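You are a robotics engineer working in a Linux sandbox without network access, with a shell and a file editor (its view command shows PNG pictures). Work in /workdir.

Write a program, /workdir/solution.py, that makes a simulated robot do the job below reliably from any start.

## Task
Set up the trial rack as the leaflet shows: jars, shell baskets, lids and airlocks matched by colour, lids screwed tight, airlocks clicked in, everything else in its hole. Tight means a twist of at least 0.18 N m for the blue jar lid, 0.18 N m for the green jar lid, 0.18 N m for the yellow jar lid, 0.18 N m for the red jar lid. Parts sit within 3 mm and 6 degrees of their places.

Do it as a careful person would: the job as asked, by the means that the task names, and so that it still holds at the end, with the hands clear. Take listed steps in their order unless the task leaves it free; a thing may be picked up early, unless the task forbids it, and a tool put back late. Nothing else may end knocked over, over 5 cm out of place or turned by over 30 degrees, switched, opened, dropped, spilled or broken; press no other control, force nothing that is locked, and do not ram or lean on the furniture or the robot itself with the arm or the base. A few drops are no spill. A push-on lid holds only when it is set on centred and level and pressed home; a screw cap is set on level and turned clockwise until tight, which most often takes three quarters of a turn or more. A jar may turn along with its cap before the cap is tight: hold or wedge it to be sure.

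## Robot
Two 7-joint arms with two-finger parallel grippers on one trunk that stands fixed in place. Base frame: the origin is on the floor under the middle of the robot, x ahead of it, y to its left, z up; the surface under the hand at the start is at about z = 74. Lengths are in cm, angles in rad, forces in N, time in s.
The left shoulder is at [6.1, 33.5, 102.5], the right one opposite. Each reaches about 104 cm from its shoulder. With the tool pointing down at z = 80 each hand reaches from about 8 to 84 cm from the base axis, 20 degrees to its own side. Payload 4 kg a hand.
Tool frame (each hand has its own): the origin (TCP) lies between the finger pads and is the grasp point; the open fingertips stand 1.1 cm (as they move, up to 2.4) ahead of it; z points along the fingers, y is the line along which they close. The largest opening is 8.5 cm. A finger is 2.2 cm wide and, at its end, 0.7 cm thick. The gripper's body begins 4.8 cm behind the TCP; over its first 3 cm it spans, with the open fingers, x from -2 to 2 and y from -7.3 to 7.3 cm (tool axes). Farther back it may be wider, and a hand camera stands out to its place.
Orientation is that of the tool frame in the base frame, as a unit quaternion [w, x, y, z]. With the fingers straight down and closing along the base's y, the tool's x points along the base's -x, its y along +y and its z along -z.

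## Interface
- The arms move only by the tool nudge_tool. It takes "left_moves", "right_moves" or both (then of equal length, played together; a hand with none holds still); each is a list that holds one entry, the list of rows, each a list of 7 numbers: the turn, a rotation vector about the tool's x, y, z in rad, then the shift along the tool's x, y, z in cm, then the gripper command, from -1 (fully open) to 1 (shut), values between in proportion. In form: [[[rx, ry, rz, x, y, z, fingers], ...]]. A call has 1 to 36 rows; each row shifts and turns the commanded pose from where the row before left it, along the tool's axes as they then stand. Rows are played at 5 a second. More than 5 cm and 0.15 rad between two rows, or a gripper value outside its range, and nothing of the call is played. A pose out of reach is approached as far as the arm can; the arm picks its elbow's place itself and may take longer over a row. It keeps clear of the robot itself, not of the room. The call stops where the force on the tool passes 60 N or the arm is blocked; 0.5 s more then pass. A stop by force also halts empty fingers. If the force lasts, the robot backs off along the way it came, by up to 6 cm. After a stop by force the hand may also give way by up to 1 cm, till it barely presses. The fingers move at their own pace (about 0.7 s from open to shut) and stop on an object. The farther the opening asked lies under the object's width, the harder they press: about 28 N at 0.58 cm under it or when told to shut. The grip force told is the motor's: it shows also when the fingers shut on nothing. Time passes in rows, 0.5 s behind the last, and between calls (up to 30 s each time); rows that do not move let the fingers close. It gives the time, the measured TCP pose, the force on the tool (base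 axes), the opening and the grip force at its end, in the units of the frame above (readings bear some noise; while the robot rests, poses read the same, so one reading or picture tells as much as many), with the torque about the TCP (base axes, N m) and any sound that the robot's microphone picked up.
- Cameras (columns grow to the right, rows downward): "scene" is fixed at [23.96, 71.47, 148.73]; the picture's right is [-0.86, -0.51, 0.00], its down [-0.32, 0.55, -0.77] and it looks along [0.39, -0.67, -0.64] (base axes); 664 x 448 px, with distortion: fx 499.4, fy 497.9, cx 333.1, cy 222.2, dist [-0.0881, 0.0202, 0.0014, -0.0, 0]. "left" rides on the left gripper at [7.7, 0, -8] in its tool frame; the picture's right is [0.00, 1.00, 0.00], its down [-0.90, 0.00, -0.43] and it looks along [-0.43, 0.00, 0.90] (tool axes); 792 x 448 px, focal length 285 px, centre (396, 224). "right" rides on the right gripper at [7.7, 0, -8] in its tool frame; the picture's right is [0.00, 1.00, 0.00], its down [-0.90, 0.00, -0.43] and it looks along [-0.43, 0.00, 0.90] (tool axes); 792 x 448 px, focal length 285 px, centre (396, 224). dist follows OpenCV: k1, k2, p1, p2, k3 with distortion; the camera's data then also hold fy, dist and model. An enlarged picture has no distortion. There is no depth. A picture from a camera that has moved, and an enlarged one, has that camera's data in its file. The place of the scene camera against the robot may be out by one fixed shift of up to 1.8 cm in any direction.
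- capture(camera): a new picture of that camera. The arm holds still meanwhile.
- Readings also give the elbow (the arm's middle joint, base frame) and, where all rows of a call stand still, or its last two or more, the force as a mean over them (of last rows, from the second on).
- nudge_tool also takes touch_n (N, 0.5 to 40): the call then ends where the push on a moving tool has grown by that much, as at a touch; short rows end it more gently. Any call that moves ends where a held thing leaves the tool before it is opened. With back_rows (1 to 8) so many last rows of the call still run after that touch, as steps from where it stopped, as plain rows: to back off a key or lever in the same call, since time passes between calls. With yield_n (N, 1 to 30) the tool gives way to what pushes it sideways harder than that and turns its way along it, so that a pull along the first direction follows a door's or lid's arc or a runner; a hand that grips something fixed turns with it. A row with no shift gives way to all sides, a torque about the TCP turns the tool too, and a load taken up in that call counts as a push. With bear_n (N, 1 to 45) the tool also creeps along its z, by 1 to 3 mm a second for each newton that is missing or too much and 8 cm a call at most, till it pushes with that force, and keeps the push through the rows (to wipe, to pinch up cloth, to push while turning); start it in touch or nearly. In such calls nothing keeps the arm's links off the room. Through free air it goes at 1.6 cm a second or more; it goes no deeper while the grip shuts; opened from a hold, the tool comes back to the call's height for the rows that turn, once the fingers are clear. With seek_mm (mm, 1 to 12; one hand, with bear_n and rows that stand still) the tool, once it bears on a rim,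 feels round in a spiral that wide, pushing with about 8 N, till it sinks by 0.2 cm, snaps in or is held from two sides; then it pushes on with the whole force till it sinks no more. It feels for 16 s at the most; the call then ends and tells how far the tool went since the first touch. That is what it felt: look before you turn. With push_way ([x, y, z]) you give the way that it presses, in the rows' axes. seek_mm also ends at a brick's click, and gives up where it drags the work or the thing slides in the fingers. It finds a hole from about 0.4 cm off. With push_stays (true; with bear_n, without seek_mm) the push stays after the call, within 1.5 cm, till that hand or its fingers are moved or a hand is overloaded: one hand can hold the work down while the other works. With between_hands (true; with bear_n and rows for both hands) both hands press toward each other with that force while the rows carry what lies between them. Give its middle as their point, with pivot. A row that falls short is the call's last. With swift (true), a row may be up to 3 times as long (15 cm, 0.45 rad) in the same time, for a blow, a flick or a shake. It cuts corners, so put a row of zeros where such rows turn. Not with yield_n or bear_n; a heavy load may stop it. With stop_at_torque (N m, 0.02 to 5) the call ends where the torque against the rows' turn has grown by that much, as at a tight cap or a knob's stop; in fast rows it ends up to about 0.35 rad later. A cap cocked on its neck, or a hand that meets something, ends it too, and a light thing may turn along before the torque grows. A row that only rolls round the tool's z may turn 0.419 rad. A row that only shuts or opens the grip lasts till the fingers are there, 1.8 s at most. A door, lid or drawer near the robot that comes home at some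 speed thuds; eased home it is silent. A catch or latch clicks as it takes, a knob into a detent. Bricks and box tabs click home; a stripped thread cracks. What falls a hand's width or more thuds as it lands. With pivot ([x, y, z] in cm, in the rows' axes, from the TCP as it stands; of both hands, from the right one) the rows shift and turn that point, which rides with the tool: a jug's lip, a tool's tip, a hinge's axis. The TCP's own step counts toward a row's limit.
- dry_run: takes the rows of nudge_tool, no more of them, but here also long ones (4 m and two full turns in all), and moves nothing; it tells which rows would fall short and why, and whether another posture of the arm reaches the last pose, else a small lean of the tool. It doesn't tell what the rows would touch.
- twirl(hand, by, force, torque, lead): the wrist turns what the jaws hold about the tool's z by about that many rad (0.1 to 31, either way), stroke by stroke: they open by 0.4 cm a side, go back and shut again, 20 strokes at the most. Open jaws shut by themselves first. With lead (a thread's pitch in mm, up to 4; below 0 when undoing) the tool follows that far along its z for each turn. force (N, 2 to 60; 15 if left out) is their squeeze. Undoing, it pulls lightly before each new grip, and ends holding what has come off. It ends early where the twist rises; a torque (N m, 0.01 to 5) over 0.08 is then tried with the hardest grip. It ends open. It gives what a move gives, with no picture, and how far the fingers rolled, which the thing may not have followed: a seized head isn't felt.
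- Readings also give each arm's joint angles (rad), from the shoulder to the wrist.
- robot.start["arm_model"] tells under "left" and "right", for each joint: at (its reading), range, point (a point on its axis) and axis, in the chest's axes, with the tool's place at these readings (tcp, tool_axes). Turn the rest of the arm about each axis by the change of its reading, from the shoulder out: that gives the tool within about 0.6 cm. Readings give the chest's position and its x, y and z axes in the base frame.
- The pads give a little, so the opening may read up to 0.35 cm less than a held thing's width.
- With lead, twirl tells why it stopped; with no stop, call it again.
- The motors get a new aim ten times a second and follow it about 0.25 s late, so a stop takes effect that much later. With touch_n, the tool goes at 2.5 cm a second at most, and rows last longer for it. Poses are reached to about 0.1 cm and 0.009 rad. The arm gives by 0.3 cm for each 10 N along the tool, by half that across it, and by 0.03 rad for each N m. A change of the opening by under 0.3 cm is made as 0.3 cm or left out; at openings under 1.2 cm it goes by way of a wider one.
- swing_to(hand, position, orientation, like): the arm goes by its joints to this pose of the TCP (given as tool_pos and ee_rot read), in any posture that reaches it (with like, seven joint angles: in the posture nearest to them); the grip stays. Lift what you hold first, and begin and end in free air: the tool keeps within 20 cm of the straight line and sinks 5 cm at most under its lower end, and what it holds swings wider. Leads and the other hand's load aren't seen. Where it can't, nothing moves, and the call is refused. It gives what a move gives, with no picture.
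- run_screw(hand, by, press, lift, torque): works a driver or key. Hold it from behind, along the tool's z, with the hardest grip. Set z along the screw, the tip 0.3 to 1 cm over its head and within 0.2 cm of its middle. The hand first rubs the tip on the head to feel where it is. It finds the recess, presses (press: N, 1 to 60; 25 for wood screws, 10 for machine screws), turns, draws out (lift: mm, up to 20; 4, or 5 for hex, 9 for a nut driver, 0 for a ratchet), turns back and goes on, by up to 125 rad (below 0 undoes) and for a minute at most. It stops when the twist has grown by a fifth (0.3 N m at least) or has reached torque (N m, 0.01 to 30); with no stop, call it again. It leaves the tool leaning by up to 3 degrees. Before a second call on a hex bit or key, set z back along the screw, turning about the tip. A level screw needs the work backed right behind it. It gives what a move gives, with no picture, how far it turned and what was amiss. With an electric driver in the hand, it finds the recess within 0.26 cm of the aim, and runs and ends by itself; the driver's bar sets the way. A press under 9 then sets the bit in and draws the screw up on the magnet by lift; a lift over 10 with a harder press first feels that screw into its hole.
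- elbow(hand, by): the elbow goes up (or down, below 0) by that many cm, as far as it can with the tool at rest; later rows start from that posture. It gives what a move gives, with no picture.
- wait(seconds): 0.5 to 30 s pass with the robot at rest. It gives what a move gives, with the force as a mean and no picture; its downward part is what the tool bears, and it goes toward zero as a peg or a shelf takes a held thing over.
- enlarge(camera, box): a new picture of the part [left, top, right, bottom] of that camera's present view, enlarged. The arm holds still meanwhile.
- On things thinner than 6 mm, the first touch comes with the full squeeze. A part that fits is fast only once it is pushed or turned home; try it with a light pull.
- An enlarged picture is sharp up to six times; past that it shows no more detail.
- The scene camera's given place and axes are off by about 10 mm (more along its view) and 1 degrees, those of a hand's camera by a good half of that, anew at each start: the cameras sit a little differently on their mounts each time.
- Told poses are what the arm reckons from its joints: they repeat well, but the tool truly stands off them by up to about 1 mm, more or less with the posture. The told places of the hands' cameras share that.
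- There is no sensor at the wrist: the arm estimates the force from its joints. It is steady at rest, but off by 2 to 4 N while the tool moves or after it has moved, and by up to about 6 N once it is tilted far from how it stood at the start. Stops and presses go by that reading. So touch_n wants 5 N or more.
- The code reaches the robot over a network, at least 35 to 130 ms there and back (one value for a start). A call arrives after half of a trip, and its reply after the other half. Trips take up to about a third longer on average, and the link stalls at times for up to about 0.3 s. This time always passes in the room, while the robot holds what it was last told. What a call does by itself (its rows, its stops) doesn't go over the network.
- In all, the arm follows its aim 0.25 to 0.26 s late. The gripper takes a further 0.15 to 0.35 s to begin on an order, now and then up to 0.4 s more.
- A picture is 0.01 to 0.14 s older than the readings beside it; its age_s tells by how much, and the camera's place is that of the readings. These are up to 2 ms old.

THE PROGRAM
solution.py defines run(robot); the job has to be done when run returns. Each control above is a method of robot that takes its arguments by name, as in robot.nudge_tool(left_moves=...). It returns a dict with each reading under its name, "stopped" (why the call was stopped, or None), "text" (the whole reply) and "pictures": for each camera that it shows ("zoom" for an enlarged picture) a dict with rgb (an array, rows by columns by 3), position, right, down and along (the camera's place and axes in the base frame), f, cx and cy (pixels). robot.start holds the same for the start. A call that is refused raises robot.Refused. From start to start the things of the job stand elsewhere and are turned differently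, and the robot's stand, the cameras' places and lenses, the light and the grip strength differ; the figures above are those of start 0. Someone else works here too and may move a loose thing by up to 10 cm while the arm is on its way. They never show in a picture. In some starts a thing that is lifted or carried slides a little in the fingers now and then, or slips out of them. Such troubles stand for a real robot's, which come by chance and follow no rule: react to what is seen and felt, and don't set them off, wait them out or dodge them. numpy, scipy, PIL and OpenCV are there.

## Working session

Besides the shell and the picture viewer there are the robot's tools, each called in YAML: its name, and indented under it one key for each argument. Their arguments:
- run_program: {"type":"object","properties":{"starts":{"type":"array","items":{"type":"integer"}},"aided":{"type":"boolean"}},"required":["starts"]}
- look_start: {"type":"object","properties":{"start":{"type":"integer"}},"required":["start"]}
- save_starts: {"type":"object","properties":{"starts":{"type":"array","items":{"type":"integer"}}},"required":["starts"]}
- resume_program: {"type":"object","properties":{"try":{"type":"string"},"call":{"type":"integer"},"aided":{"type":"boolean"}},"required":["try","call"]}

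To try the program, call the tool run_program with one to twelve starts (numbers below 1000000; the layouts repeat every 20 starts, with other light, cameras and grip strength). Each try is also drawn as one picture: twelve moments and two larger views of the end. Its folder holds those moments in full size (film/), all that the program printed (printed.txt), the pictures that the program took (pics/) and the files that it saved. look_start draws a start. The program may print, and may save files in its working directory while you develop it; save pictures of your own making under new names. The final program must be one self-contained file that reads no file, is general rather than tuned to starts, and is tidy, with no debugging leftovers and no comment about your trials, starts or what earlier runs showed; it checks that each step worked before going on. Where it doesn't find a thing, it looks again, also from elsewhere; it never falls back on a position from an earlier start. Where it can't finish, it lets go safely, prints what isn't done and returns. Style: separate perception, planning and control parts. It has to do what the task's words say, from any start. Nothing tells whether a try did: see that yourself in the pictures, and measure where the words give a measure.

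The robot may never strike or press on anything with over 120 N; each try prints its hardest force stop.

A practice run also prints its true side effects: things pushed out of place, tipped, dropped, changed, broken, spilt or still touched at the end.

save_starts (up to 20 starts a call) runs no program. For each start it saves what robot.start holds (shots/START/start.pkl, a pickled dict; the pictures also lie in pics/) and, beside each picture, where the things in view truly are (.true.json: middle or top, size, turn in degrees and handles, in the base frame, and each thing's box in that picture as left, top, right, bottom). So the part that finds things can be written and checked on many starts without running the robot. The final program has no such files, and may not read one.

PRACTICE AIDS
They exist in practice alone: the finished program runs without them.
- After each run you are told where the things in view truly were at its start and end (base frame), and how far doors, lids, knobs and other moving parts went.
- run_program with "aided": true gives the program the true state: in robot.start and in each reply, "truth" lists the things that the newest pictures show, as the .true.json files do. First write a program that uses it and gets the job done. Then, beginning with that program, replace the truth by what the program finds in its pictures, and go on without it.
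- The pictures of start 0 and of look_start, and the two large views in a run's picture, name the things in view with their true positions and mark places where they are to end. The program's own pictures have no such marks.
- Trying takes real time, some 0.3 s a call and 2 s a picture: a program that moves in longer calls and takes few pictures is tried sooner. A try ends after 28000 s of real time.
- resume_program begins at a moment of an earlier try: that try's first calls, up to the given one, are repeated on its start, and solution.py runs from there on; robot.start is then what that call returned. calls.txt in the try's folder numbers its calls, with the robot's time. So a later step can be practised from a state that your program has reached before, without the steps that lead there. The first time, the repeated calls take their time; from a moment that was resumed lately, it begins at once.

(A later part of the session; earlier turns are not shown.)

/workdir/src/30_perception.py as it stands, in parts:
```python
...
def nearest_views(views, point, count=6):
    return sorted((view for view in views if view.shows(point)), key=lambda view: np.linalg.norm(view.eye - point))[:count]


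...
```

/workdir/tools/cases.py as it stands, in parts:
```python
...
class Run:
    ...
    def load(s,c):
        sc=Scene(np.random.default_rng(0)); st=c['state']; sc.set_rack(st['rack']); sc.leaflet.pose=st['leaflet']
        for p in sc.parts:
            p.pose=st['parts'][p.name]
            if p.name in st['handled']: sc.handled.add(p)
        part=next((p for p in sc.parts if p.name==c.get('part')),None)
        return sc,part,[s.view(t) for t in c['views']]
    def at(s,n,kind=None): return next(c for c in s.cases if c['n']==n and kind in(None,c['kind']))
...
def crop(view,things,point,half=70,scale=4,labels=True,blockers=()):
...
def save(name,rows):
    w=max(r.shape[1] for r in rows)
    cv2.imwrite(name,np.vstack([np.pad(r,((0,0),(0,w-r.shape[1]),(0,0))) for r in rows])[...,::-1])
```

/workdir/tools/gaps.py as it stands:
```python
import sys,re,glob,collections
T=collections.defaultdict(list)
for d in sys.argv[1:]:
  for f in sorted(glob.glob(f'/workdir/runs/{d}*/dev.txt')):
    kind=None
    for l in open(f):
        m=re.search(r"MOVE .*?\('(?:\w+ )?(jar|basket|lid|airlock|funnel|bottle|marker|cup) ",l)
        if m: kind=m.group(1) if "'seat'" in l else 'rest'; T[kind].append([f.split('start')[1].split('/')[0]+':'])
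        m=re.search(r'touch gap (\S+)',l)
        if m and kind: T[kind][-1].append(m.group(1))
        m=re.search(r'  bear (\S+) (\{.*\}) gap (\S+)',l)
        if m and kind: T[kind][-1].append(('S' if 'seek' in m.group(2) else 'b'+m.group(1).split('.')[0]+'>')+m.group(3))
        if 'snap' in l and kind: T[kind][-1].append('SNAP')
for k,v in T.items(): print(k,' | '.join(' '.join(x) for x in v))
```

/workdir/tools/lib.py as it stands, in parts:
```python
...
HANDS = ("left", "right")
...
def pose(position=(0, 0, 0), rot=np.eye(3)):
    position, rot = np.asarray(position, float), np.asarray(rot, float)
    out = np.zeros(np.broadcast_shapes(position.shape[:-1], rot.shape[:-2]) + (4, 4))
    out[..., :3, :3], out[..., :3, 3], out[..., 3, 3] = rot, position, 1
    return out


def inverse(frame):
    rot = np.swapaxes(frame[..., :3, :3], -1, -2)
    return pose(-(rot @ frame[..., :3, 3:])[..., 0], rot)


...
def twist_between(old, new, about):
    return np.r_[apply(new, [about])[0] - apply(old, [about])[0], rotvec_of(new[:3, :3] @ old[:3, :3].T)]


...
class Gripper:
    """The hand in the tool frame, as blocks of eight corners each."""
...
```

```bash
cd /workdir; head -60 runs/016_start74/dev.txt | cut -c1-260; cat > /tmp/a.py <<'E'
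from cases import *
for r in sorted(glob.glob('/workdir/runs/016_*')):
    out=[]
    for h in HANDS:
        j=json.load(open(f'{r}/pics/000_{h}.json')) if os.path.exists(f'{r}/pics/000_{h}.json') else None
        if j is None: print(os.listdir(r+'/pics')[:5]); break
        out.append(j['position'])
    print(r,out)
E
cd tools; ./py /tmp/a.py; cat py
```

```text
[38 82s] calibrate [58.94 -0.11 77.92] 6 {'left': array([ 0.6 , -0.09,  1.2 , -0.72, -0.33,  0.12]), 'right': array([-0.02,  0.36, -2.29,  0.16, -0.11, -0.05])}
[38 82s] update 21s 12 missing [] found ['green lid [ 35.74 -29.13  76.48] tilt16.3 yaw-69 truth[ 35.8 -29.   76.6] tilt16 yaw-95.0', 'blue airlock [ 67.62 -52.68  75.4 ] tilt89.8 yaw-88 truth[ 67.6 -52.4  75.4] tilt88 yaw-173.0']
[38 82s] MOVE 0.3s ('blue jar [ 63.18 -22.21  78.95] tilt0.0 yaw-161 truth[ 63.2 -22.1  78.9] tilt0 yaw19.0', 'right', 'cost 0.6 tilt 20', 4.7, 6.6, 'seat')
[40 109s]   refit 1 sup 0.87 n34 share 0.12 [-0.08  0.09  0.    0.   -0.01 -0.29] blue jar None truth[ 63.2 -22.1  78.9] tilt0 yaw19.0 over inf
[40 109s] MISHAP the blue jar is not where it was
[71 168s] update 3s 12 missing [] found ['blue jar [ 63.18 -22.2   78.95] tilt0.0 yaw-160 truth[ 63.2 -22.1  78.9] tilt0 yaw19.0']
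[71 168s] MOVE 0.2s ('blue jar [ 63.18 -22.2   78.95] tilt0.0 yaw-160 truth[ 63.2 -22.1  78.9] tilt0 yaw19.0', 'right', 'cost 0.6 tilt 20', 4.7, 6.6, 'seat')
[73 176s]   refit 1 sup 0.84 n34 share 0.11 [-0.06  0.1  -0.   -0.    0.01  0.14] blue jar None truth[ 63.2 -22.1  78.9] tilt0 yaw19.0 over inf
[73 176s] MISHAP the blue jar is not where it was
[104 235s] update 4s 12 missing [] found ['blue jar [ 63.17 -22.2   78.97] tilt0.0 yaw-160 truth[ 63.2 -22.1  78.9] tilt0 yaw19.0']
[104 235s] MOVE 0.3s ('blue jar [ 63.17 -22.2   78.97] tilt0.0 yaw-160 truth[ 63.2 -22.1  78.9] tilt0 yaw19.0', 'right', 'cost 0.6 tilt 20', 4.7, 6.6, 'seat')
[106 244s]   LOST ['green basket truth[ 55.  -31.   78.5] tilt0 yaw-90.0']
[106 244s]   refit 1 sup 0.81 n33 share 0.12 [-0.05  0.07 -0.   -0.    0.01 -0.06] blue jar None truth[ 63.2 -22.1  78.9] tilt0 yaw19.0 over inf
[106 244s] MISHAP the green basket is not where it was
[137 302s] update 4s 12 missing [] found ['blue jar [ 63.19 -22.2   78.96] tilt0.0 yaw-160 truth[ 63.2 -22.1  78.9] tilt0 yaw19.0', 'green basket [ 55.02 -31.14  78.49] tilt0.0 yaw-131 truth[ 55.  -31.   78.5] tilt0 yaw-90.0']
[137 302s] MOVE 0.2s ('blue jar [ 63.19 -22.2   78.96] tilt0.0 yaw-160 truth[ 63.2 -22.1  78.9] tilt0 yaw19.0', 'right', 'cost 0.6 tilt 20', 4.7, 6.6, 'seat')
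[139 311s]   refit 1 sup 0.84 n34 share 0.31 [-0.08  0.09  0.    0.    0.01  0.25] blue jar [ 63.11 -22.11  78.96] tilt0.0 yaw-160 truth[ 63.2 -22.1  78.9] tilt0 yaw19.0 over inf
[142 318s]   took 4.99
[146 327s]   anchor right [ 0.03 -0.   -0.05  0.07  0.01 -0.02]
[146 327s]   anchor left [-0.    0.04 -0.07  0.02 -0.04  0.01]
[146 327s]   held 2 sup 0.55 in tool [ 0.05 -0.03  0.04 -0.04 -0.32 -0.08] blue jar [61.87 12.58 83.  ] tilt0.7 yaw-180 truth[62.  12.7 83.9] tilt1 yaw0.0
[149 329s]   anchor right [ 0.02 -0.01 -0.07  0.12  0.04 -0.03]
[149 329s]   anchor left [-0.    0.04 -0.07  0.03 -0.05  0.02]
[149 329s]   held 2 sup 0.92 in tool [ 0.41  0.05 -0.82  0.56 -0.25  0.72] blue jar [62.05 12.54 84.85] tilt0.7 yaw179 truth[62.1 12.7 84.8] tilt0 yaw0.0
[152 331s]   anchor right [ 0.01 -0.02 -0.03  0.1  -0.   -0.02]
[152 331s]   anchor left [-0.    0.05 -0.07  0.03 -0.03  0.02]
[152 331s]   held 2 sup 0.88 in tool [-0.01 -0.    0.02  0.12  0.04 -0.04] blue jar [61.97 12.65 83.99] tilt0.2 yaw-180 truth[62.  12.8 84. ] tilt1 yaw1.0
[154 336s]   call nudge_tool right {'touch_n': 6.0} [61.55, 12.73, 81.15] F [-0.3, 0.7, 1.5] T [0.03, -0.14, 0.09] o 4.99 ['touch']
[154 336s]   touch gap 0.86
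[155 338s]   call nudge_tool right {'bear_n': 14.0} [61.59, 12.78, 81.14] F [-3.2, -2.9, 13.3] T [0.11, 0.01, -0.01] o 4.99 []
[156 340s]   call nudge_tool right {'bear_n': 5.0} [61.59, 12.81, 81.14] F [-0.2, 0.7, 4.3] T [0.14, -0.28, -0.12] o 4.99 []
[156 340s]   bear 14.0 {} gap 0.85
[160 343s]   anchor right [ 0.   -0.03 -0.07  0.07  0.   -0.03]
[160 343s]   anchor left [-0.    0.06 -0.06  0.03 -0.04  0.01]
[160 343s]   refit 2 sup 0.93 n69 share 0.95 [-0.01 -0.    0.    0.1   0.04 -0.23] blue jar [61.93 12.65 79.73] tilt0.1 yaw180 truth[62.  12.8 79.7] tilt0 yaw0.0 over 0.01
[164 357s] MOVE 0.1s ('green jar [62.98 22.89 78.95] tilt0.0 yaw-180 truth[63.  23.  78.9] tilt0 yaw-90.0', 'left', 'cost 0.4 tilt 0', 5.2, 6.6, 'seat')
[166 362s]   refit 1 sup 0.92 n44 share 0.76 [-0.04  0.03 -0.01  0.01 -0.   -0.1 ] green jar [62.93 22.91 78.94] tilt0.0 yaw-180 truth[63.  23.  78.9] tilt0 yaw-90.0 over inf
[169 369s]   took 4.99
[173 376s]   anchor left [ 0.02  0.03 -0.06  0.09  0.18 -0.01]
[173 376s]   anchor right [ 0.02 -0.02 -0.09  0.   -0.02 -0.01]
[173 376s]   held 2 sup 0.92 in tool [ 0.01  0.01 -0.06  0.12 -0.06 -0.01] green jar [62.04  4.03 83.85] tilt0.2 yaw180 truth[62.   4.2 83.9] tilt0 yaw-90.0
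[175 382s]   call nudge_tool left {'touch_n': 6.0} [61.9, 4.14, 82.2] F [-0.2, 1.4, 0.8] T [-0.21, -0.03, -0.04] o 4.99 ['touch']
[175 382s]   touch gap -0.02
[179 385s]   anchor left [ 0.03  0.01 -0.05  0.06  0.18 -0.02]
[179 385s]   anchor right [ 0.03 -0.02 -0.09 -0.   -0.03 -0.01]
[179 385s]   refit 2 sup 0.87 n93 share 0.73 [ 0.05 -0.05 -0.07  0.15  0.21  0.57] green jar [61.99  4.09 79.65] tilt0.3 yaw-179 truth[62.   4.2 79.7] tilt0 yaw-90.0 over -0.07
[181 395s] MOVE 0.1s ('yellow jar [62.95 30.89 78.94] tilt0.0 yaw90 truth[63.  31.  78.9] tilt0 yaw-90.0', 'left', 'cost 0.4 tilt 0', 5.2, 6.6, 'seat')
[183 402s]   refit 1 sup 0.88 n44 share 0.91 [ 0.06 -0.05  0.01  0.05  0.    0.28] yellow jar [63.01 30.84 78.95] tilt0.0 yaw90 truth[63.  31.  78.9] tilt0 yaw-90.0 over inf
[186 408s]   took 4.99
[190 416s]   anchor left [-0.01  0.   -0.08 -0.02  0.14  0.  ]
[190 416s]   anchor right [ 0.07 -0.05 -0.09 -0.02 -0.06 -0.02]
[190 416s]   held 2 sup 0.92 in tool [ 0.31  0.01 -0.11 -0.28  0.19 -0.42] yellow jar [61.96 -4.16 83.91] tilt0.3 yaw91 truth[62.  -4.1 83.9] tilt0 yaw-90.0
[192 422s]   call nudge_tool left {'touch_n': 6.0} [61.89, -4.58, 82.23] F [0.5, 0.2, 0.7] T [-0.02, -0.14, 0.12] o 4.99 ['touch']
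[192 422s]   touch gap 0.05
[196 425s]   anchor left [ 0.01  0.02 -0.06  0.03  0.09 -0.02]
[196 425s]   anchor right [ 0.06 -0.05 -0.09 -0.01 -0.04 -0.02]
[196 425s]   refit 2 sup 0.90 n93 share 0.98 [-0.04 -0.06  0.03 -0.32 -0.17 -0.36] yellow jar [61.91 -4.41 79.75] tilt0.3 yaw90 truth[62.  -4.3 79.7] tilt0 yaw-90.0 over 0.03
[200 438s] MOVE 0.1s ('red jar [ 65.82 -32.72  78.94] tilt0.0 yaw-116 truth[ 65.8 -32.6  78.9] tilt0 yaw155.0', 'right', 'cost 0.5 tilt 0', 5.2, 6.6, 'seat')
[202 446s]   refit 1 sup 0.92 n44 share 0.82 [-0.    0.06 -0.   -0.    0.    0.4 ] red jar [ 65.81 -32.66  78.94] tilt0.0 yaw-115 truth[ 65.8 -32.6  78.9] tilt0 yaw155.0 over inf
[205 453s]   took 4.99
/workdir/runs/016_start65 [[37.47, 8.83, 114.92], [43.14, -36.1, 111.91]]
/workdir/runs/016_start66 [[36.88, 11.3, 113.28], [41.33, -23.48, 111.09]]
/workdir/runs/016_start67 [[37.45, 9.06, 114.97], [37.55, -30.19, 118.4]]
/workdir/runs/016_start68 [[44.64, 37.6, 114.04], [36.75, -11.86, 115.72]]
/workdir/runs/016_start69 [[44.25, 15.86, 109.98], [39.32, -27.23, 116.43]]
/workdir/runs/016_start70 [[34.51, 18.0, 118.44], [35.91, -14.36, 113.32]]
/workdir/runs/016_start71 [[44.36, 15.78, 110.12], [37.78, -29.81, 118.41]]
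/workdir/runs/016_start74 [[41.16, 23.65, 113.59], [39.72, -27.34, 110.35]]
/workdir/runs/016_start75 [[36.98, 11.23, 115.14], [40.67, -24.94, 115.86]]
/workdir/runs/016_start77 [[41.34, 23.25, 109.47], [44.09, -16.38, 109.14]]
/workdir/runs/016_start78 [[43.96, 17.05, 111.5], [40.38, -25.48, 115.71]]
/workdir/runs/016_start79 [[37.76, 7.41, 116.9], [32.36, -22.56, 117.34]]
#!/bin/bash
PYTHONPATH=/workdir/tools:$PYTHONPATH exec python3 "$@"
```

```bash
cd /workdir; cat > /tmp/a.py <<'E'
from cases import *
for d in sorted(glob.glob('/workdir/shots/*'),key=lambda d:int(d.split('/')[-1]))[:40:4]:
    s=pickle.load(open(d+'/start.pkl','rb'))
    out=[]
    for h in HANDS:
        p=s['pictures'][h]
        tool=pose(s[h+'_tool_pos'],Rotation.from_quat(np.roll(s[h+'_ee_rot'],-1)).as_matrix())
        told=pose(p['position'],Rotation.from_matrix(np.array([p['right'],p['down'],p['along']]).T).as_matrix())
        out.append(twist_between(Gripper.CAMERA,inverse(tool)@told,0*X)*[1,1,1,57,57,57]); out.append(p['f'])
    print(d,out)
E
cd tools; ./py /tmp/a.py; cd ..; grep -h calibrate runs/016*/dev.txt runs/013*/dev.txt | cut -c1-200; head -c 1500 runs/016_start74/calls.txt; ls runs/016_start74
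```

```text
/workdir/shots/0 [array([ 0.03,  0.  ,  0.02,  0.07, -0.01,  0.02]), 285.4, array([-0.05,  0.03, -0.04,  0.1 ,  0.11, -0.05]), 285.4]
/workdir/shots/4 [array([-0.06, -0.  , -0.  ,  0.05, -0.02, -0.05]), 285.4, array([-0.08, -0.04, -0.01,  0.09, -0.04, -0.07]), 285.4]
/workdir/shots/8 [array([-0.08,  0.06,  0.01, -0.09,  0.11,  0.04]), 285.4, array([-0.08,  0.02, -0.04,  0.02,  0.01,  0.05]), 285.4]
/workdir/shots/12 [array([ 0.05, -0.02, -0.01,  0.06,  0.03,  0.08]), 285.4, array([ 0.02,  0.03, -0.01,  0.03,  0.03,  0.09]), 285.4]
/workdir/shots/16 [array([-0.05,  0.03,  0.02, -0.01, -0.01, -0.03]), 285.4, array([-0.11,  0.01, -0.03, -0.03, -0.  ,  0.02]), 285.4]
[39 86s] calibrate [53.93 -5.03 77.91] 6 {'left': array([-0.06,  0.22, -0.52, -0.27, -0.41, -0.35]), 'right': array([ 0.05, -0.72,  0.56,  0.76,  0.41,  0.07])}
[36 76s] calibrate [58.95 -4.98 77.94] 6 {'left': array([ 0.91,  0.03, -1.08, -0.49, -0.03,  0.36]), 'right': array([ 0.49,  0.18,  0.17, -0.48,  0.63, -0.12])}
[36 79s] calibrate [69.07 -9.93 77.9 ] 6 {'left': array([-0.26,  0.24,  0.  ,  0.23, -0.11,  0.31]), 'right': array([-0.26, -0.17, -0.55,  0.02,  0.18, -0.94])}
[39 84s] calibrate [54.04 10.04 77.88] 6 {'left': array([ 0.15, -0.68, -0.76,  0.42,  0.26, -0.33]), 'right': array([-0.07,  0.08,  1.28,  0.46,  0.21,  0.2 ])}
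[36 78s] calibrate [48.94 -0.07 77.95] 6 {'left': array([ 0.34,  0.34,  0.17,  0.09,  0.17, -0.01]), 'right': array([-0.16,  0.23, -0.68, -0.2 ,  0.31,  0.33])}
[38 81s] calibrate [58.94  5.06 77.91] 6 {'left': array([ 0.26,  0.26,  0.49, -0.23,  0.04,  0.32]), 'right': array([-0.36,  0.01,  0.34,  0.42,  0.12,  0.36])}
[36 78s] calibrate [64.03 -4.87 77.9 ] 6 {'left': array([-0.07,  0.26, -0.77, -0.04,  0.2 ,  0.3 ]), 'right': array([-0.24,  0.49,  0.58,  0.48, -0.36,  0.67])}
[38 82s] calibrate [58.94 -0.11 77.92] 6 {'left': array([ 0.6 , -0.09,  1.2 , -0.72, -0.33,  0.12]), 'right': array([-0.02,  0.36, -2.29,  0.16, -0.11, -0.05])}
[36 79s] calibrate [54.07 -5.   77.92] 6 {'left': array([ 0.02, -0.02,  0.08, -0.49,  0.3 , -0.13]), 'right': array([-0.03,  0.13,  0.13, -0.23,  0.07,  0.21])}
[38 82s] calibrate [58.97  4.94 77.96] 6 {'left': array([-0.3 ,  0.73,  0.35, -0.13,  0.38,  0.45]), 'right': array([-0.16,  0.24,  0.02,  0.36,  0.15,  0.07])}
[36 78s] calibrate [69.06 -4.93 77.93] 6 {'left': array([-0.43, -0.46, -0.17,  0.19,  0.27,  0.29]), 'right': array([-0.26, -0.21, -0.39,  0.37, -0.13,  0.22])}
[36 78s] calibrate [58.93 -5.04 77.92] 6 {'left': array([-0.06, -0.65, -1.61, -0.49, -0.72, -0.3 ]), 'right': array([ 0.41,  0.71, -0.07,  0.31, -0.34,  0.03])}
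[36 79s] calibrate [58.98  0.04 77.94] 6 {'left': array([-0.3 , -0.56,  0.11,  0.51,  0.28,  0.01]), 'right': array([ 0.05,  0.04,  0.1 , -0.03, -0.55,  0.41])}
[36 77s] calibrate [53.88 10.02 77.96] 6 {'left': array([ 0.15, -0.21, -0.73, -0.22,  0.03,  0.54]), 'right': array([-0.38, -0.15, -0.71,  0.09, -0.25, -1.01])}
[38 80s] calibrate [54.07  5.01 77.91] 6 {'left': array([-0.27,  0.12, -0.69,  0.17, -0.15, -0.59]), 'right': array([ 0.33,  0.03,  0.57,  0.03, -0.19, -0.1 ])}
[38 82s] calibrate [49.04 -9.92 77.92] 6 {'left': array([-0.22, -0.15, -0.06, -0.09, -0.57,  0.17]), 'right': array([-0.01,  0.17,  1.66, -0.13,  0.01, -0.2 ])}
[38 79s] calibrate [58.97  0.04 77.93] 6 {'left': array([ 0.28, -0.22,  0.78,  0.  , -0.24,  0.14]), 'right': array([-0.16,  0.04,  0.1 ,  0.3 , -0.  , -0.16])}
[39 87s] calibrate [ 69.   -10.01  77.9 ] 6 {'left': array([-0.66,  0.15, -0.06,  0.59, -0.19,  0.1 ]), 'right': array([ 0.27,  0.26,  0.2 , -0.38, -0.08,  0.09])}
1 5.3 s nudge_tool
2 10.7 s nudge_tool
3 11.8 s nudge_tool
4 13.9 s swing_to
5 18.4 s nudge_tool
6 18.6 s capture
7 23.0 s nudge_tool
8 27.5 s nudge_tool
9 27.7 s capture
10 32.2 s nudge_tool
11 36.9 s nudge_tool
12 37.0 s capture
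13 39.3 s nudge_tool
14 39.5 s capture
15 42.4 s nudge_tool
16 42.5 s capture
17 45.2 s nudge_tool
18 45.3 s capture
19 48.0 s nudge_tool
20 48.1 s capture
21 51.8 s nudge_tool
22 52.0 s capture
23 55.6 s nudge_tool
24 56.5 s nudge_tool
25 58.6 s swing_to
26 63.3 s nudge_tool
27 63.4 s capture
28 65.7 s nudge_tool
29 65.8 s capture
30 68.7 s nudge_tool
31 68.8 s capture
32 71.5 s nudge_tool
33 71.7 s capture
34 74.4 s nudge_tool
35 74.5 s capture
36 78.2 s nudge_tool
37 78.3 s capture
38 81.8 s nudge_tool
39 109.3 s nudge_tool
40 109.5 s capture
41 111.5 s nudge_tool
42 113.1 s nudge_tool
43 117.8 s nudge_tool
44 122.3 s nudge_tool
45 122.4 s capture
46 124.7 s nudge_tool
47 124.8 s capture
48 127.7 s nudge_tool
49 127.8 s capture
50 130.5 s nudge_tool
51 130.7 s capture
52 133.3 s nudge_tool
53 133.5 s capture
54 137.2 s nudge_tool
55 137.3 s capture
56 141.0 s nudge_tool
57 145.6 s nudge_tool
58 145.7 s capture
59 148.0 s nudge_tool
60 148.1 s capture
61 151.0 s nudge_tool
62 151.1 s capture
63 153.8 s nudge_tool
64 153.9 s capture
65 156.6 s nudge_tool
66 156.8 s capture
67 160.5 s nudge_tool
68 160.6 s capture
69 164.3 s nudge_tool
70 165.1 s nudge_tool
71 167.6 s swing_to
72 176.2 s nudge_tool
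73 176.3 s capture
74 178.3 s nudge_tool
75 179.9 scalls.txt
cases.pkl
dev.txt
film
film.png
pics
printed.txt
solution.py
state_104.pkl
state_1080.pkl
state_1198.pkl
state_1234.pkl
state_1244.pkl
state_1263.pkl
state_1275.pkl
state_1294.pkl
state_137.pkl
state_1459.pkl
state_1470.pkl
state_1505.pkl
state_1536.pkl
state_1571.pkl
state_1602.pkl
state_1637.pkl
state_164.pkl
state_1668.pkl
state_1703.pkl
state_1790.pkl
state_1807.pkl
state_181.pkl
state_1826.pkl
state_1845.pkl
state_200.pkl
state_227.pkl
state_244.pkl
state_263.pkl
state_282.pkl
state_301.pkl
state_320.pkl
state_330.pkl
state_38.pkl
state_450.pkl
state_544.pkl
state_614.pkl
state_674.pkl
state_71.pkl
state_770.pkl
state_866.pkl
state_958.pkl
state_994.pkl
```

```bash
cd /workdir; python3 tools/gaps.py 016 2>&1 | cut -c1-220 | head -70; sed -n 60,140p runs/016_start74/dev.txt | grep -v anchor | cut -c1-220
```

```text
jar 65: | 65: 0.01 | 65: 0.03 | 65: 0.07 | 65: 0.02 | 66: -0.03 | 66: 0.08 | 66: 0.00 | 66: 0.03 | 67: 0.04 | 67: | 67: 0.01 | 67: 0.02 | 67: 0.14 | 68: 0.01 | 68: 1.93 0.11 | 68: 0.08 | 68: 0.01 | 69: 0.03 | 69: 0.03 | 
basket 65: -0.01 | 65: -0.01 | 65: -0.05 | 65: 0.09 | 66: -0.00 | 66: -0.03 | 66: 0.03 | 66: 0.43 b14>0.41 | 67: 0.06 | 67: 0.02 | 67: -0.08 | 67: 0.10 | 68: 0.07 | 68: 0.05 | 68: | 68: 0.02 | 68: 0.14 | 69: 0.05 | 69: -
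lid 65: -0.05 | 65: -0.05 | 65: -0.14 | 65: -0.03 | 66: -0.12 | 66: -0.10 | 66: -0.06 | 66: 0.03 | 67: -0.06 | 67: -0.14 | 67: -0.16 | 67: -0.03 | 68: 1.82 0.36 b14>-0.09 | 68: -0.07 | 68: -0.01 | 68: -0.01 | 69: 1.70 -0
airlock 65: 0.07 SNAP b25>-0.10 | 65: 0.11 SNAP b25>-0.18 | 65: 0.12 SNAP b25>-0.03 | 65: 0.04 SNAP b25>-0.09 | 66: 0.06 SNAP b25>-0.09 | 66: 0.19 SNAP b25>-0.01 | 66: 0.19 SNAP b25>0.06 | 66: 0.10 SNAP b25>-0.04 | 67: 0
funnel 65: -0.03 | 66: -0.05 | 67: -0.05 | 68: -0.00 | 69: 0.01 | 70: 0.15 | 71: 0.00 | 74: 2.74 2.66 2.74 2.73 2.74 2.72 | 74: -0.02 | 75: -0.03 | 77: -0.00 | 78: 1.86 -0.06 | 79: -0.05
bottle 65: -0.01 | 66: -0.01 | 67: -0.04 | 68: 0.00 | 69: -0.01 | 70: -0.03 | 71: 0.03 | 74: 0.75 b14>0.74 | 75: -0.05 | 77: -0.03 | 78: -0.04 | 79: -0.03
marker 65: 2.26 0.03 | 66: 0.03 | 67: -0.06 | 68: 0.03 | 69: 0.05 | 70: 2.18 0.05 | 71: 2.19 -0.02 | 74: 0.04 | 75: 2.19 2.18 2.20 -0.01 | 77: 0.03 | 78: -0.04 | 79: 0.15
cup 65: 0.02 | 66: 0.02 | 67: -0.02 | 68: -0.04 | 69: 0.08 | 70: 0.03 | 71: 0.07 | 74: 0.01 | 75: -0.00 | 77: 0.06 | 78: 0.02 | 79: 0.09
rest 68: -0.18
[205 453s]   took 4.99
[209 460s]   held 2 sup 0.94 in tool [ 0.29 -0.01 -0.75  0.69  0.09  0.29] red jar [ 61.91 -12.88  83.78] tilt0.3 yaw-90 truth[ 62.  -12.7  83.7] tilt0 yaw180.0
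[211 464s]   call nudge_tool right {'touch_n': 6.0} [62.07, -12.72, 84.3] F [2.2, -2.3, 0.0] T [0.27, 0.12, -0.17] o 4.99 ['touch']
[211 464s]   touch gap 2.77
[214 465s]   held 2 sup 0.92 in tool [-0.    0.01  0.03 -0.54  0.14 -0.27] red jar [ 61.81 -12.41  83.15] tilt0.6 yaw-90 truth[ 61.9 -12.3  83.1] tilt1 yaw-180.0
[217 467s]   held 2 sup 0.93 in tool [-0.01 -0.01  0.    0.15 -0.09  0.05] red jar [ 62.01 -12.89  83.88] tilt0.4 yaw-90 truth[ 62.1 -12.8  83.8] tilt1 yaw180.0
[219 473s]   call nudge_tool right {'touch_n': 6.0} [62.02, -12.71, 82.37] F [0.7, -3.6, 1.3] T [0.26, -0.04, 0.02] o 4.99 ['touch']
[219 473s]   touch gap 0.81
[220 475s]   call nudge_tool right {'bear_n': 14.0} [62.03, -12.73, 82.35] F [-2.7, -7.0, 12.5] T [0.21, 0.09, 0.07] o 4.99 []
[221 476s]   call nudge_tool right {'bear_n': 5.0} [62.04, -12.72, 82.36] F [0.8, -5.4, 3.1] T [0.18, -0.02, 0.04] o 4.99 []
[221 476s]   bear 14.0 {} gap 0.80
[225 480s]   refit 2 sup 0.84 n112 share 0.95 [-0.02  0.05  0.02 -0.28  0.84  0.23] red jar [ 61.94 -12.8   79.74] tilt0.9 yaw-90 truth[ 62.  -12.6  79.7] tilt0 yaw-180.0 over 0.02
[227 490s] MOVE 0.2s ('blue basket [49.83 39.24 78.47] tilt0.0 yaw26 truth[49.9 39.3 78.5] tilt0 yaw-5.0', 'left', 'cost 0.1 tilt 0', 6.6, 6.0, 'seat')
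[229 495s]   refit 1 sup 0.94 n120 share 0.82 [ 0.03  0.02  0.   -0.01 -0.01 -0.01] blue basket [49.86 39.26 78.47] tilt0.0 yaw26 truth[49.9 39.3 78.5] tilt0 yaw-5.0 over inf
[232 500s]   took 4.39
[236 509s]   held 2 sup 0.80 in tool [-0.11  0.01  0.   -0.45 -0.86  0.4 ] blue basket [62.04 12.71 89.22] tilt1.1 yaw29 truth[62.1 12.8 89.3] tilt0 yaw-2.0
[238 517s]   call nudge_tool left {'touch_n': 6.0} [61.92, 12.54, 85.94] F [-0.1, -1.7, 1.0] T [0.26, -0.01, 0.13] o 4.39 ['touch']
[238 517s]   touch gap -0.05
[242 520s]   refit 2 sup 0.94 n183 share 0.91 [-0.02 -0.13 -0.07 -0.11  0.45  0.01] blue basket [61.92 12.52 81.46] tilt0.5 yaw29 truth[62.  12.6 81.5] tilt0 yaw-2.0 over -0.07
[244 530s] MOVE 0.2s ('green basket [ 55.02 -31.14  78.49] tilt0.0 yaw-131 truth[ 55.  -31.   78.5] tilt0 yaw-90.0', 'right', 'cost 0.2 tilt 0', 6.6, 6.0, 'seat')
[246 535s]   refit 1 sup 0.95 n117 share 0.84 [-0.11  0.11  0.01 -0.04 -0.05  0.01] green basket [ 54.91 -31.03  78.49] tilt0.0 yaw-131 truth[ 55.  -31.   78.5] tilt0 yaw-90.0 over inf
[249 541s]   took 4.32
[253 550s]   held 2 sup 0.83 in tool [ 0.49 -0.06 -0.89  0.52  0.62  0.89] green basket [62.05  4.09 89.3 ] tilt0.7 yaw-136 truth[62.   4.2 89.3] tilt0 yaw-94.0
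[255 558s]   call nudge_tool right {'touch_n': 6.0} [61.74, 4.27, 85.93] F [4.0, -0.3, 1.2] T [0.09, 0.0, 0.1] o 4.32 ['touch']
[255 558s]   touch gap 0.78
[256 560s]   call nudge_tool right {'bear_n': 14.0} [61.72, 4.28, 85.9] F [1.9, -2.1, 14.2] T [-0.07, 0.08, 0.16] o 4.32 []
[257 561s]   call nudge_tool right {'bear_n': 5.0} [61.71, 4.27, 85.9] F [4.9, -0.1, 4.7] T [0.08, -0.08, 0.17] o 4.32 []
[257 561s]   bear 14.0 {} gap 0.75
[261 564s]   refit 2 sup 0.81 n158 share 0.86 [-0.2   0.08  0.02  0.67 -0.22  0.01] green basket [61.79  4.16 81.55] tilt0.3 yaw-136 truth[61.8  4.3 81.5] tilt0 yaw-94.0 over 0.03
[263 574s] MOVE 0.2s ('yellow basket [ 49.55 -23.82  78.53] tilt0.0 yaw-143 truth[ 49.6 -23.7  78.5] tilt0 yaw-68.0', 'right', 'cost 0.1 tilt 0', 6.6, 6.0, 'seat')
[265 579s]   refit 1 sup 0.96 n115 share 0.95 [-0.02 -0.01 -0.   -0.   -0.   -0.01] yellow basket [ 49.53 -23.82  78.53] tilt0.0 yaw-143 truth[ 49.6 -23.7  78.5] tilt0 yaw-68.0 over inf
[268 586s]   took 4.37
[272 593s]   held 2 sup 0.85 in tool [ 0.42 -0.01 -0.73 -0.88 -0.33  0.99] yellow basket [61.85 -4.36 89.28] tilt0.7 yaw-151 truth[61.9 -4.2 89.2] tilt1 yaw-75.0
[274 602s]   call nudge_tool right {'touch_n': 6.0} [61.89, -4.57, 86.0] F [0.9, 0.5, 1.5] T [-0.02, -0.03, 0.03] o 4.37 ['touch']
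[274 602s]   touch gap 0.82
[275 603s]   call nudge_tool right {'bear_n': 14.0} [61.97, -4.5, 85.98] F [-1.6, -0.5, 13.8] T [0.04, -0.02, -0.06] o 4.37 []
[276 605s]   call nudge_tool right {'bear_n': 5.0} [61.9, -4.55, 86.0] F [1.1, 0.9, 4.3] T [0.12, -0.25, -0.07] o 4.37 []
[276 605s]   bear 14.0 {} gap 0.82
[280 608s]   refit 2 sup 0.93 n151 share 0.97 [-0.03 -0.19 -0.   -0.24 -0.39 -0.02] yellow basket [61.88 -4.58 81.52] tilt0.3 yaw-151 truth[61.9 -4.4 81.5] tilt0 yaw-75.0 over -0.00
[282 618s] MOVE 0.6s ('red basket [49.63 30.39 78.5 ] tilt0.0 yaw-149 truth[49.7 30.5 78.5] tilt0 yaw145.0', 'left', 'cost 0.5 tilt 10', 6.6, 6.0, 'seat')
[284 622s]   refit 1 sup 0.96 n114 share 0.92 [ 0.02 -0.01  0.    0.02  0.01 -0.03] red basket [49.65 30.38 78.5 ] tilt0.0 yaw-149 truth[49.7 30.5 78.5] tilt0 yaw145.0 over inf
[287 628s]   took 4.32
[291 639s]   held 2 sup 0.87 in tool [-0.    0.06  0.06 -0.84  0.1  -0.42] red basket [ 62.01 -12.93  89.32] tilt1.2 yaw-149 truth[ 62.1 -12.7  89.2] tilt0 yaw145.0
[293 647s]   call nudge_tool left {'touch_n': 6.0} [61.68, -12.73, 86.04] F [1.0, -0.2, 2.3] T [0.11, 0.07, 0.14] o 4.32 ['touch']
[293 647s]   touch gap 0.11
[297 650s]   refit 2 sup 0.96 n180 share 0.97 [-0.07 -0.09  0.01 -0.15 -0.21  0.01] red basket [ 61.88 -12.9   81.53] tilt0.2 yaw-150 truth[ 61.9 -12.7  81.5] tilt0 yaw145.0 over 0.01
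[301 665s] MOVE 0.2s ('blue lid [40.42 32.72 76.76] tilt0.0 yaw82 truth[40.5 32.8 76.8] tilt0 yaw-136.0', 'left', 'cost 0.1 tilt 0', 2.0, 7.0, 'seat')
[303 669s]   refit 1 sup 0.96 n138 share 0.93 [-0.01 -0.02 -0.01 -0.02 -0.04 -0.02] blue lid [40.4  32.7  76.76] tilt0.0 yaw82 truth[40.5 32.8 76.8] tilt0 yaw-136.0 over inf
[306 677s]   took 5.36
[310 685s]   held 2 sup 0.79 in tool [ 0.07  0.01 -0.06  0.04  0.51  0.67] blue lid [62.02 12.45 89.03] tilt0.5 yaw74 truth[62.  12.5 89.1] tilt0 yaw-143.0
[312 691s]   call nudge_tool left {'touch_n': 6.0} [61.81, 12.52, 86.61] F [1.6, 0.4, 0.9] T [0.03, 0.3, 0.08] o 5.36 ['touch']
[312 691s]   touch gap 0.52
[313 693s]   call nudge_tool left {'bear_n': 14.0} [61.89, 12.66, 85.98] F [-1.9, 3.5, 11.7] T [0.03, 0.21, 0.12] o 5.36 []
[314 694s]   call nudge_tool left {'bear_n': 5.0} [61.89, 12.66, 85.98] F [0.3, 2.4, 4.6] T [0.02, 0.11, 0.12] o 5.36 []
[314 694s]   bear 14.0 {} gap -0.11
```

save_starts:
  starts: [74,66,69,79,68,78]

```text
shots/74: start.pkl, pics/000_scene.true.json, pics/000_right.true.json, pics/000_left.true.json
shots/66: start.pkl, pics/000_scene.true.json, pics/000_right.true.json, pics/000_left.true.json
shots/69: start.pkl, pics/000_scene.true.json, pics/000_right.true.json, pics/000_left.true.json
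shots/79: start.pkl, pics/000_scene.true.json, pics/000_right.true.json, pics/000_left.true.json
shots/68: start.pkl, pics/000_scene.true.json, pics/000_right.true.json, pics/000_left.true.json
shots/78: start.pkl, pics/000_scene.true.json, pics/000_right.true.json, pics/000_left.true.json
```

```bash
cd /workdir; cat > /tmp/a.py <<'E'
from cases import *
for d in sorted(glob.glob('/workdir/shots/*'),key=lambda d:int(d.split('/')[-1])):
    s=pickle.load(open(d+'/start.pkl','rb'))
    out=[]
    for h in HANDS:
        p=s['pictures'][h]
        tool=pose(s[h+'_tool_pos'],Rotation.from_quat(np.roll(s[h+'_ee_rot'],-1)).as_matrix())
        told=pose(p['position'],Rotation.from_matrix(np.array([p['right'],p['down'],p['along']]).T).as_matrix())
        out.append(twist_between(Gripper.CAMERA,inverse(tool)@told,0*X)*[1,1,1,57,57,57]); out.append(p['f'])
    if int(d.split('/')[-1])>19 or np.abs(out[0]).max()>0.15 or np.abs(out[2]).max()>0.15: print(d,out)
E
cd tools; ./py /tmp/a.py; cat ../runs/016_start74/pics/040_right.json | head -c 900
```

```text
/workdir/shots/66 [array([-0.05, -0.04,  0.02, -0.02, -0.03, -0.  ]), 285.4, array([-0.05, -0.09,  0.01, -0.09, -0.02, -0.04]), 285.4]
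/workdir/shots/68 [array([ 0.02, -0.01, -0.  ,  0.01, -0.08, -0.06]), 285.4, array([ 0.  ,  0.01, -0.01,  0.01, -0.03, -0.07]), 285.4]
/workdir/shots/69 [array([-0.03, -0.06,  0.01,  0.02,  0.03, -0.1 ]), 285.4, array([-0.03, -0.05, -0.04,  0.01,  0.1 , -0.04]), 285.4]
/workdir/shots/74 [array([-0.06, -0.06, -0.01,  0.03,  0.06, -0.01]), 285.4, array([-0.43, -0.07,  0.76,  0.03,  0.11, -0.03]), 285.4]
/workdir/shots/78 [array([-0.08,  0.05,  0.01,  0.04, -0.02, -0.07]), 285.4, array([-0.1 ,  0.  , -0.04, -0.  , -0.05, -0.05]), 285.4]
/workdir/shots/79 [array([-0.1 , -0.07,  0.14,  0.  , -0.08,  0.03]), 285.4, array([-0.01, -0.05, -0.02, -0.01, -0.02,  0.05]), 285.4]cat: ../runs/016_start74/pics/040_right.json: No such file or directory
```

```bash
cd /workdir; grep -v anchor runs/016_start69/dev.txt | cut -c1-250 | sed -n 18,70p; cat runs/016_start69/printed.txt | head -30
```

```text
[75 178s] MOVE 0.1s ('yellow jar [53.   30.94 78.95] tilt0.0 yaw-0 truth[53.  31.  78.9] tilt0 yaw-90.0', 'left', 'cost 0.4 tilt 0', 5.2, 6.6, 'seat')
[77 182s]   refit 1 sup 0.92 n44 share 0.91 [-0.01 -0.03  0.01 -0.08 -0.01  0.71] yellow jar [52.99 30.91 78.95] tilt0.0 yaw0 truth[53.  31.  78.9] tilt0 yaw-90.0 over inf
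[80 188s]   took 5.02
[84 197s]   held 2 sup 0.89 in tool [ 0.05  0.02 -0.14 -0.09 -0.15  0.33] yellow jar [51.99 -4.43 83.92] tilt0.7 yaw-0 truth[52.  -4.3 83.9] tilt0 yaw-90.0
[86 202s]   call nudge_tool left {'touch_n': 6.0} [52.03, -4.25, 82.21] F [0.1, -0.8, 3.2] T [0.06, 0.02, 0.06] o 5.02 ['touch']
[86 202s]   touch gap 0.04
[90 205s]   refit 2 sup 0.90 n93 share 0.97 [ 0.04  0.02  0.03  0.25 -0.16 -0.08] yellow jar [51.97 -4.31 79.79] tilt0.3 yaw-0 truth[52.  -4.2 79.7] tilt0 yaw-90.0 over 0.03
[92 215s] MOVE 0.1s ('red jar [ 58.76 -32.93  78.94] tilt0.0 yaw-171 truth[ 58.8 -32.8  78.9] tilt0 yaw-81.0', 'right', 'cost 0.4 tilt 0', 5.2, 6.6, 'seat')
[94 221s]   refit 1 sup 0.90 n44 share 0.91 [-0.04  0.1   0.03 -0.06 -0.01 -0.14] red jar [ 58.72 -32.82  78.96] tilt0.0 yaw-171 truth[ 58.8 -32.8  78.9] tilt0 yaw-81.0 over inf
[97 228s]   took 5.02
[98 230s]   call nudge_tool right {} [57.86, -30.48, 92.33] F [0.8, -1.4, -0.7] T [0.21, 0.2, 0.14] o 0.0 ['stopped in row 5 (right hand): the held thing left the tool; the commanded pose is now the measured one']
[98 230s] MISHAP the right hand did not get through (stopped in row 5 (right hand): the held thing left the tool; the commanded pose is now the measured one)
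[130 288s]   LOST ['red airlock']
[130 288s] update 7s 12 missing [] found ['red jar [ 50.36 -35.87  77.65] tilt90.0 yaw-105 truth[ 50.5 -35.8  77.4] tilt90 yaw-51.0']
[130 288s] MOVE 0.8s ('red jar [ 50.36 -35.87  77.65] tilt90.0 yaw-105 truth[ 50.5 -35.8  77.4] tilt90 yaw-51.0', 'right', 'cost 4.2 tilt 62', 7.2, 5.9, 'seat')
[132 300s]   refit 1 sup 0.94 n82 share 1.00 [ 0.05 -0.01  0.02 -0.67 -0.69 -0.15] red jar [ 50.41 -35.88  77.67] tilt90.1 yaw-105 truth[ 50.5 -35.8  77.4] tilt90 yaw-51.0 over inf
[136 309s] MISHAP the fingers did not get hold of the red jar
[169 368s] update 5s 12 missing [] found ['red jar [ 50.37 -35.87  77.65] tilt90.1 yaw-105 truth[ 50.5 -35.8  77.4] tilt90 yaw-51.0']
[169 368s] MOVE 0.8s ('red jar [ 50.37 -35.87  77.65] tilt90.1 yaw-105 truth[ 50.5 -35.8  77.4] tilt90 yaw-51.0', 'right', 'cost 4.2 tilt 62', 7.2, 5.9, 'seat')
[171 377s]   refit 1 sup 0.94 n82 share 0.98 [ 0.03  0.04  0.02 -0.04  0.14  0.12] red jar [ 50.39 -35.84  77.67] tilt90.0 yaw-105 truth[ 50.5 -35.8  77.4] tilt90 yaw-51.0 over inf
[175 386s] MISHAP the fingers did not get hold of the red jar
[208 445s] update 4s 12 missing [] found ['red jar [ 50.48 -35.9   77.67] tilt90.0 yaw-104 truth[ 50.6 -35.8  77.4] tilt90 yaw-50.0']
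[208 445s] MOVE 0.8s ('red jar [ 50.48 -35.9   77.67] tilt90.0 yaw-104 truth[ 50.6 -35.8  77.4] tilt90 yaw-50.0', 'right', 'cost 4.2 tilt 62', 7.2, 5.9, 'seat')
[210 454s]   refit 1 sup 0.91 n82 share 0.98 [ 0.03  0.04 -0.05 -0.3  -0.46  0.35] red jar [ 50.51 -35.85  77.63] tilt90.1 yaw-104 truth[ 50.6 -35.8  77.4] tilt90 yaw-50.0 over inf
[214 462s] MISHAP the fingers did not get hold of the red jar
[247 522s] update 4s 12 missing [] found ['red jar [ 50.53 -35.92  77.65] tilt89.9 yaw-104 truth[ 50.7 -35.8  77.4] tilt90 yaw-50.0']
[247 522s] MOVE 0.8s ('red jar [ 50.53 -35.92  77.65] tilt89.9 yaw-104 truth[ 50.7 -35.8  77.4] tilt90 yaw-50.0', 'right', 'cost 4.2 tilt 62', 7.2, 5.9, 'seat')
[249 530s]   refit 1 sup 0.94 n82 share 0.98 [ 0.06  0.02  0.02 -0.35 -0.89 -0.01] red jar [ 50.59 -35.91  77.67] tilt90.3 yaw-103 truth[ 50.7 -35.8  77.4] tilt90 yaw-50.0 over inf
[253 539s] MISHAP the fingers did not get hold of the red jar
[284 595s] update 4s 12 missing [] found ['red jar [ 50.61 -35.95  77.62] tilt90.1 yaw-103 truth[ 50.7 -35.8  77.4] tilt90 yaw-49.0']
[284 595s] MOVE 0.8s ('red jar [ 50.61 -35.95  77.62] tilt90.1 yaw-103 truth[ 50.7 -35.8  77.4] tilt90 yaw-49.0', 'right', 'cost 4.4 tilt 62', 7.2, 5.9, 'seat')
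[286 603s]   refit 1 sup 0.92 n82 share 0.95 [ 0.04  0.05 -0.    0.18  0.08  0.16] red jar [ 50.65 -35.9   77.62] tilt90.2 yaw-103 truth[ 50.7 -35.8  77.4] tilt90 yaw-49.0 over inf
[290 612s] MISHAP the fingers did not get hold of the red jar
[323 671s] update 4s 12 missing [] found ['red jar [ 50.8  -35.77  77.66] tilt90.1 yaw-106 truth[ 50.9 -35.7  77.4] tilt90 yaw-53.0']
[323 671s] MOVE 0.8s ('red jar [ 50.8  -35.77  77.66] tilt90.1 yaw-106 truth[ 50.9 -35.7  77.4] tilt90 yaw-53.0', 'right', 'cost 4.4 tilt 62', 7.2, 5.9, 'seat')
[325 680s]   refit 1 sup 0.94 n82 share 0.98 [ 0.04  0.05  0.01 -0.55 -0.54 -0.01] red jar [ 50.83 -35.73  77.67] tilt90.2 yaw-105 truth[ 50.9 -35.7  77.4] tilt90 yaw-53.0 over inf
[329 689s] MISHAP the fingers did not get hold of the red jar
[362 748s] update 4s 12 missing [] found ['red jar [ 50.87 -35.61  77.63] tilt90.3 yaw-107 truth[ 51.  -35.5  77.4] tilt90 yaw-55.0']
[362 748s] MOVE 0.2s ('blue basket [41.49 40.31 78.49] tilt0.0 yaw52 truth[41.5 40.3 78.5] tilt0 yaw-84.0', 'left', 'cost 0.1 tilt 0', 6.6, 6.0, 'seat')
[364 756s]   refit 1 sup 0.96 n117 share 0.82 [-0.03 -0.03  0.02 -0.05 -0.04 -0.02] blue basket [41.46 40.28 78.5 ] tilt0.0 yaw52 truth[41.5 40.3 78.5] tilt0 yaw-84.0 over inf
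[367 762s]   took 4.37
[371 770s]   held 2 sup 0.91 in tool [ 0.07  0.01 -0.06 -0.17  0.47  1.41] blue basket [51.93 12.47 89.26] tilt0.2 yaw44 truth[51.9 12.6 89.2] tilt0 yaw-91.0
[373 778s]   call nudge_tool left {'touch_n': 6.0} [51.88, 12.71, 85.96] F [0.3, -1.6, 0.7] T [0.21, 0.19, -0.08] o 4.33 ['touch']
[373 778s]   touch gap 0.05
[377 781s]   refit 2 sup 0.94 n168 share 0.96 [-0.03  0.03  0.02 -0.13 -0.81 -0.03] blue basket [51.89 12.66 81.56] tilt0.7 yaw43 truth[51.9 12.8 81.5] tilt0 yaw-92.0 over 0.02
[379 790s] MOVE 0.2s ('green basket [ 44.94 -31.13  78.51] tilt0.0 yaw-7 truth[ 45.  -31.   78.5] tilt0 yaw-90.0', 'right', 'cost 0.1 tilt 0', 6.6, 6.0, 'seat')
[381 794s]   refit 1 sup 0.95 n117 share 0.84 [-0.06  0.07  0.04 -0.01 -0.02 -0.01] green basket [ 44.88 -31.06  78.53] tilt0.0 yaw-7 truth[ 45.  -31.   78.5] tilt0 yaw-90.0 over inf
[384 800s]   took 4.37
[388 809s]   held 2 sup 0.82 in tool [ 0.05 -0.01 -0.09  0.27  0.56 -0.18] green basket [52.11  4.2  89.35] tilt0.7 yaw0 truth[52.1  4.3 89.3] tilt0 yaw-84.0
[390 817s]   call nudge_tool right {'touch_n': 6.0} [52.01, 4.23, 86.0] F [0.7, -0.7, -0.4] T [0.03, 0.34, 0.06] o 4.37 ['touch']
[390 817s]   touch gap -0.02
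[394 820s]   refit 2 sup 0.94 n187 share 0.93 [-0.07 -0.02  0.04  0.35 -0.87  0.  ] green basket [51.96  4.16 81.59] tilt0.8 yaw-0 truth[51.9  4.2 81.5] tilt0 yaw-83.0 over 0.04
[396 830s] MOVE 0.2s ('yellow basket [ 45.51 -22.66  78.54] tilt0.0 yaw-106 truth[ 45.6 -22.6  78.5] tilt0 yaw-44.0', 'right', 'cost 0.1 tilt 0', 6.6, 6.0, 'seat')
Looking again: the right hand did not get through (stopped in row 5 (right hand): the held thing left the tool; the commanded pose is now the measured one).
Looking again: the fingers did not get hold of the red jar.
Looking again: the fingers did not get hold of the red jar.
Looking again: the fingers did not get hold of the red jar.
Looking again: the fingers did not get hold of the red jar.
Looking again: the fingers did not get hold of the red jar.
Looking again: the fingers did not get hold of the red jar.
Not done: red jar, red basket, red lid, red airlock.
```

```bash
cd /workdir; cat > /tmp/a.py <<'E'
from cases import *
r=Run('016_start69')
c=r.at(132,'refit'); sc,part,views=r.load(c)
print(c['truth'].get('red trial jar'))
print(part.pose)
rows=[crop(views[0],[part],part.middle,90,3)]
c=[c for c in r.cases if c['kind']=='update' and c['n']==169][0]
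sc2,_,vs=r.load(c)
for v in nearest_views(vs,part.middle)[:3]:
    rows.append(crop(v,[part],part.middle,54,5))
save('/workdir/pics/a.png',rows)
E
cd tools; ./py /tmp/a.py; ls ../runs/016_start69/film; sed -n 130,138p ../runs/016_start69/calls.txt
```

```text
{'name': 'red trial jar', 'centre': [50.5, -35.8, 77.4], 'size': [5.0, 5.0, 8.0], 'yaw': -51.0, 'tilt': 90, 'foot_top_z': [74.9, 79.9]}
[[ -0.     0.63  -0.78  53.48]
 [  0.    -0.78  -0.63 -33.37]
 [ -1.    -0.     0.    77.65]
 [  0.     0.     0.     1.  ]]
00_0s.png
01_45s.png
02_118s.png
03_168s.png
04_234s.png
05_335s.png
06_518s.png
07_716s.png
08_883s.png
09_1101s.png
10_1367s.png
11_1576s.png
130 288.5 s swing_to
131 299.6 s nudge_tool
132 299.7 s capture
133 300.8 s nudge_tool
134 305.4 s nudge_tool
135 307.4 s nudge_tool
136 308.6 s nudge_tool
137 311.2 s nudge_tool
138 312.8 s nudge_tool
```

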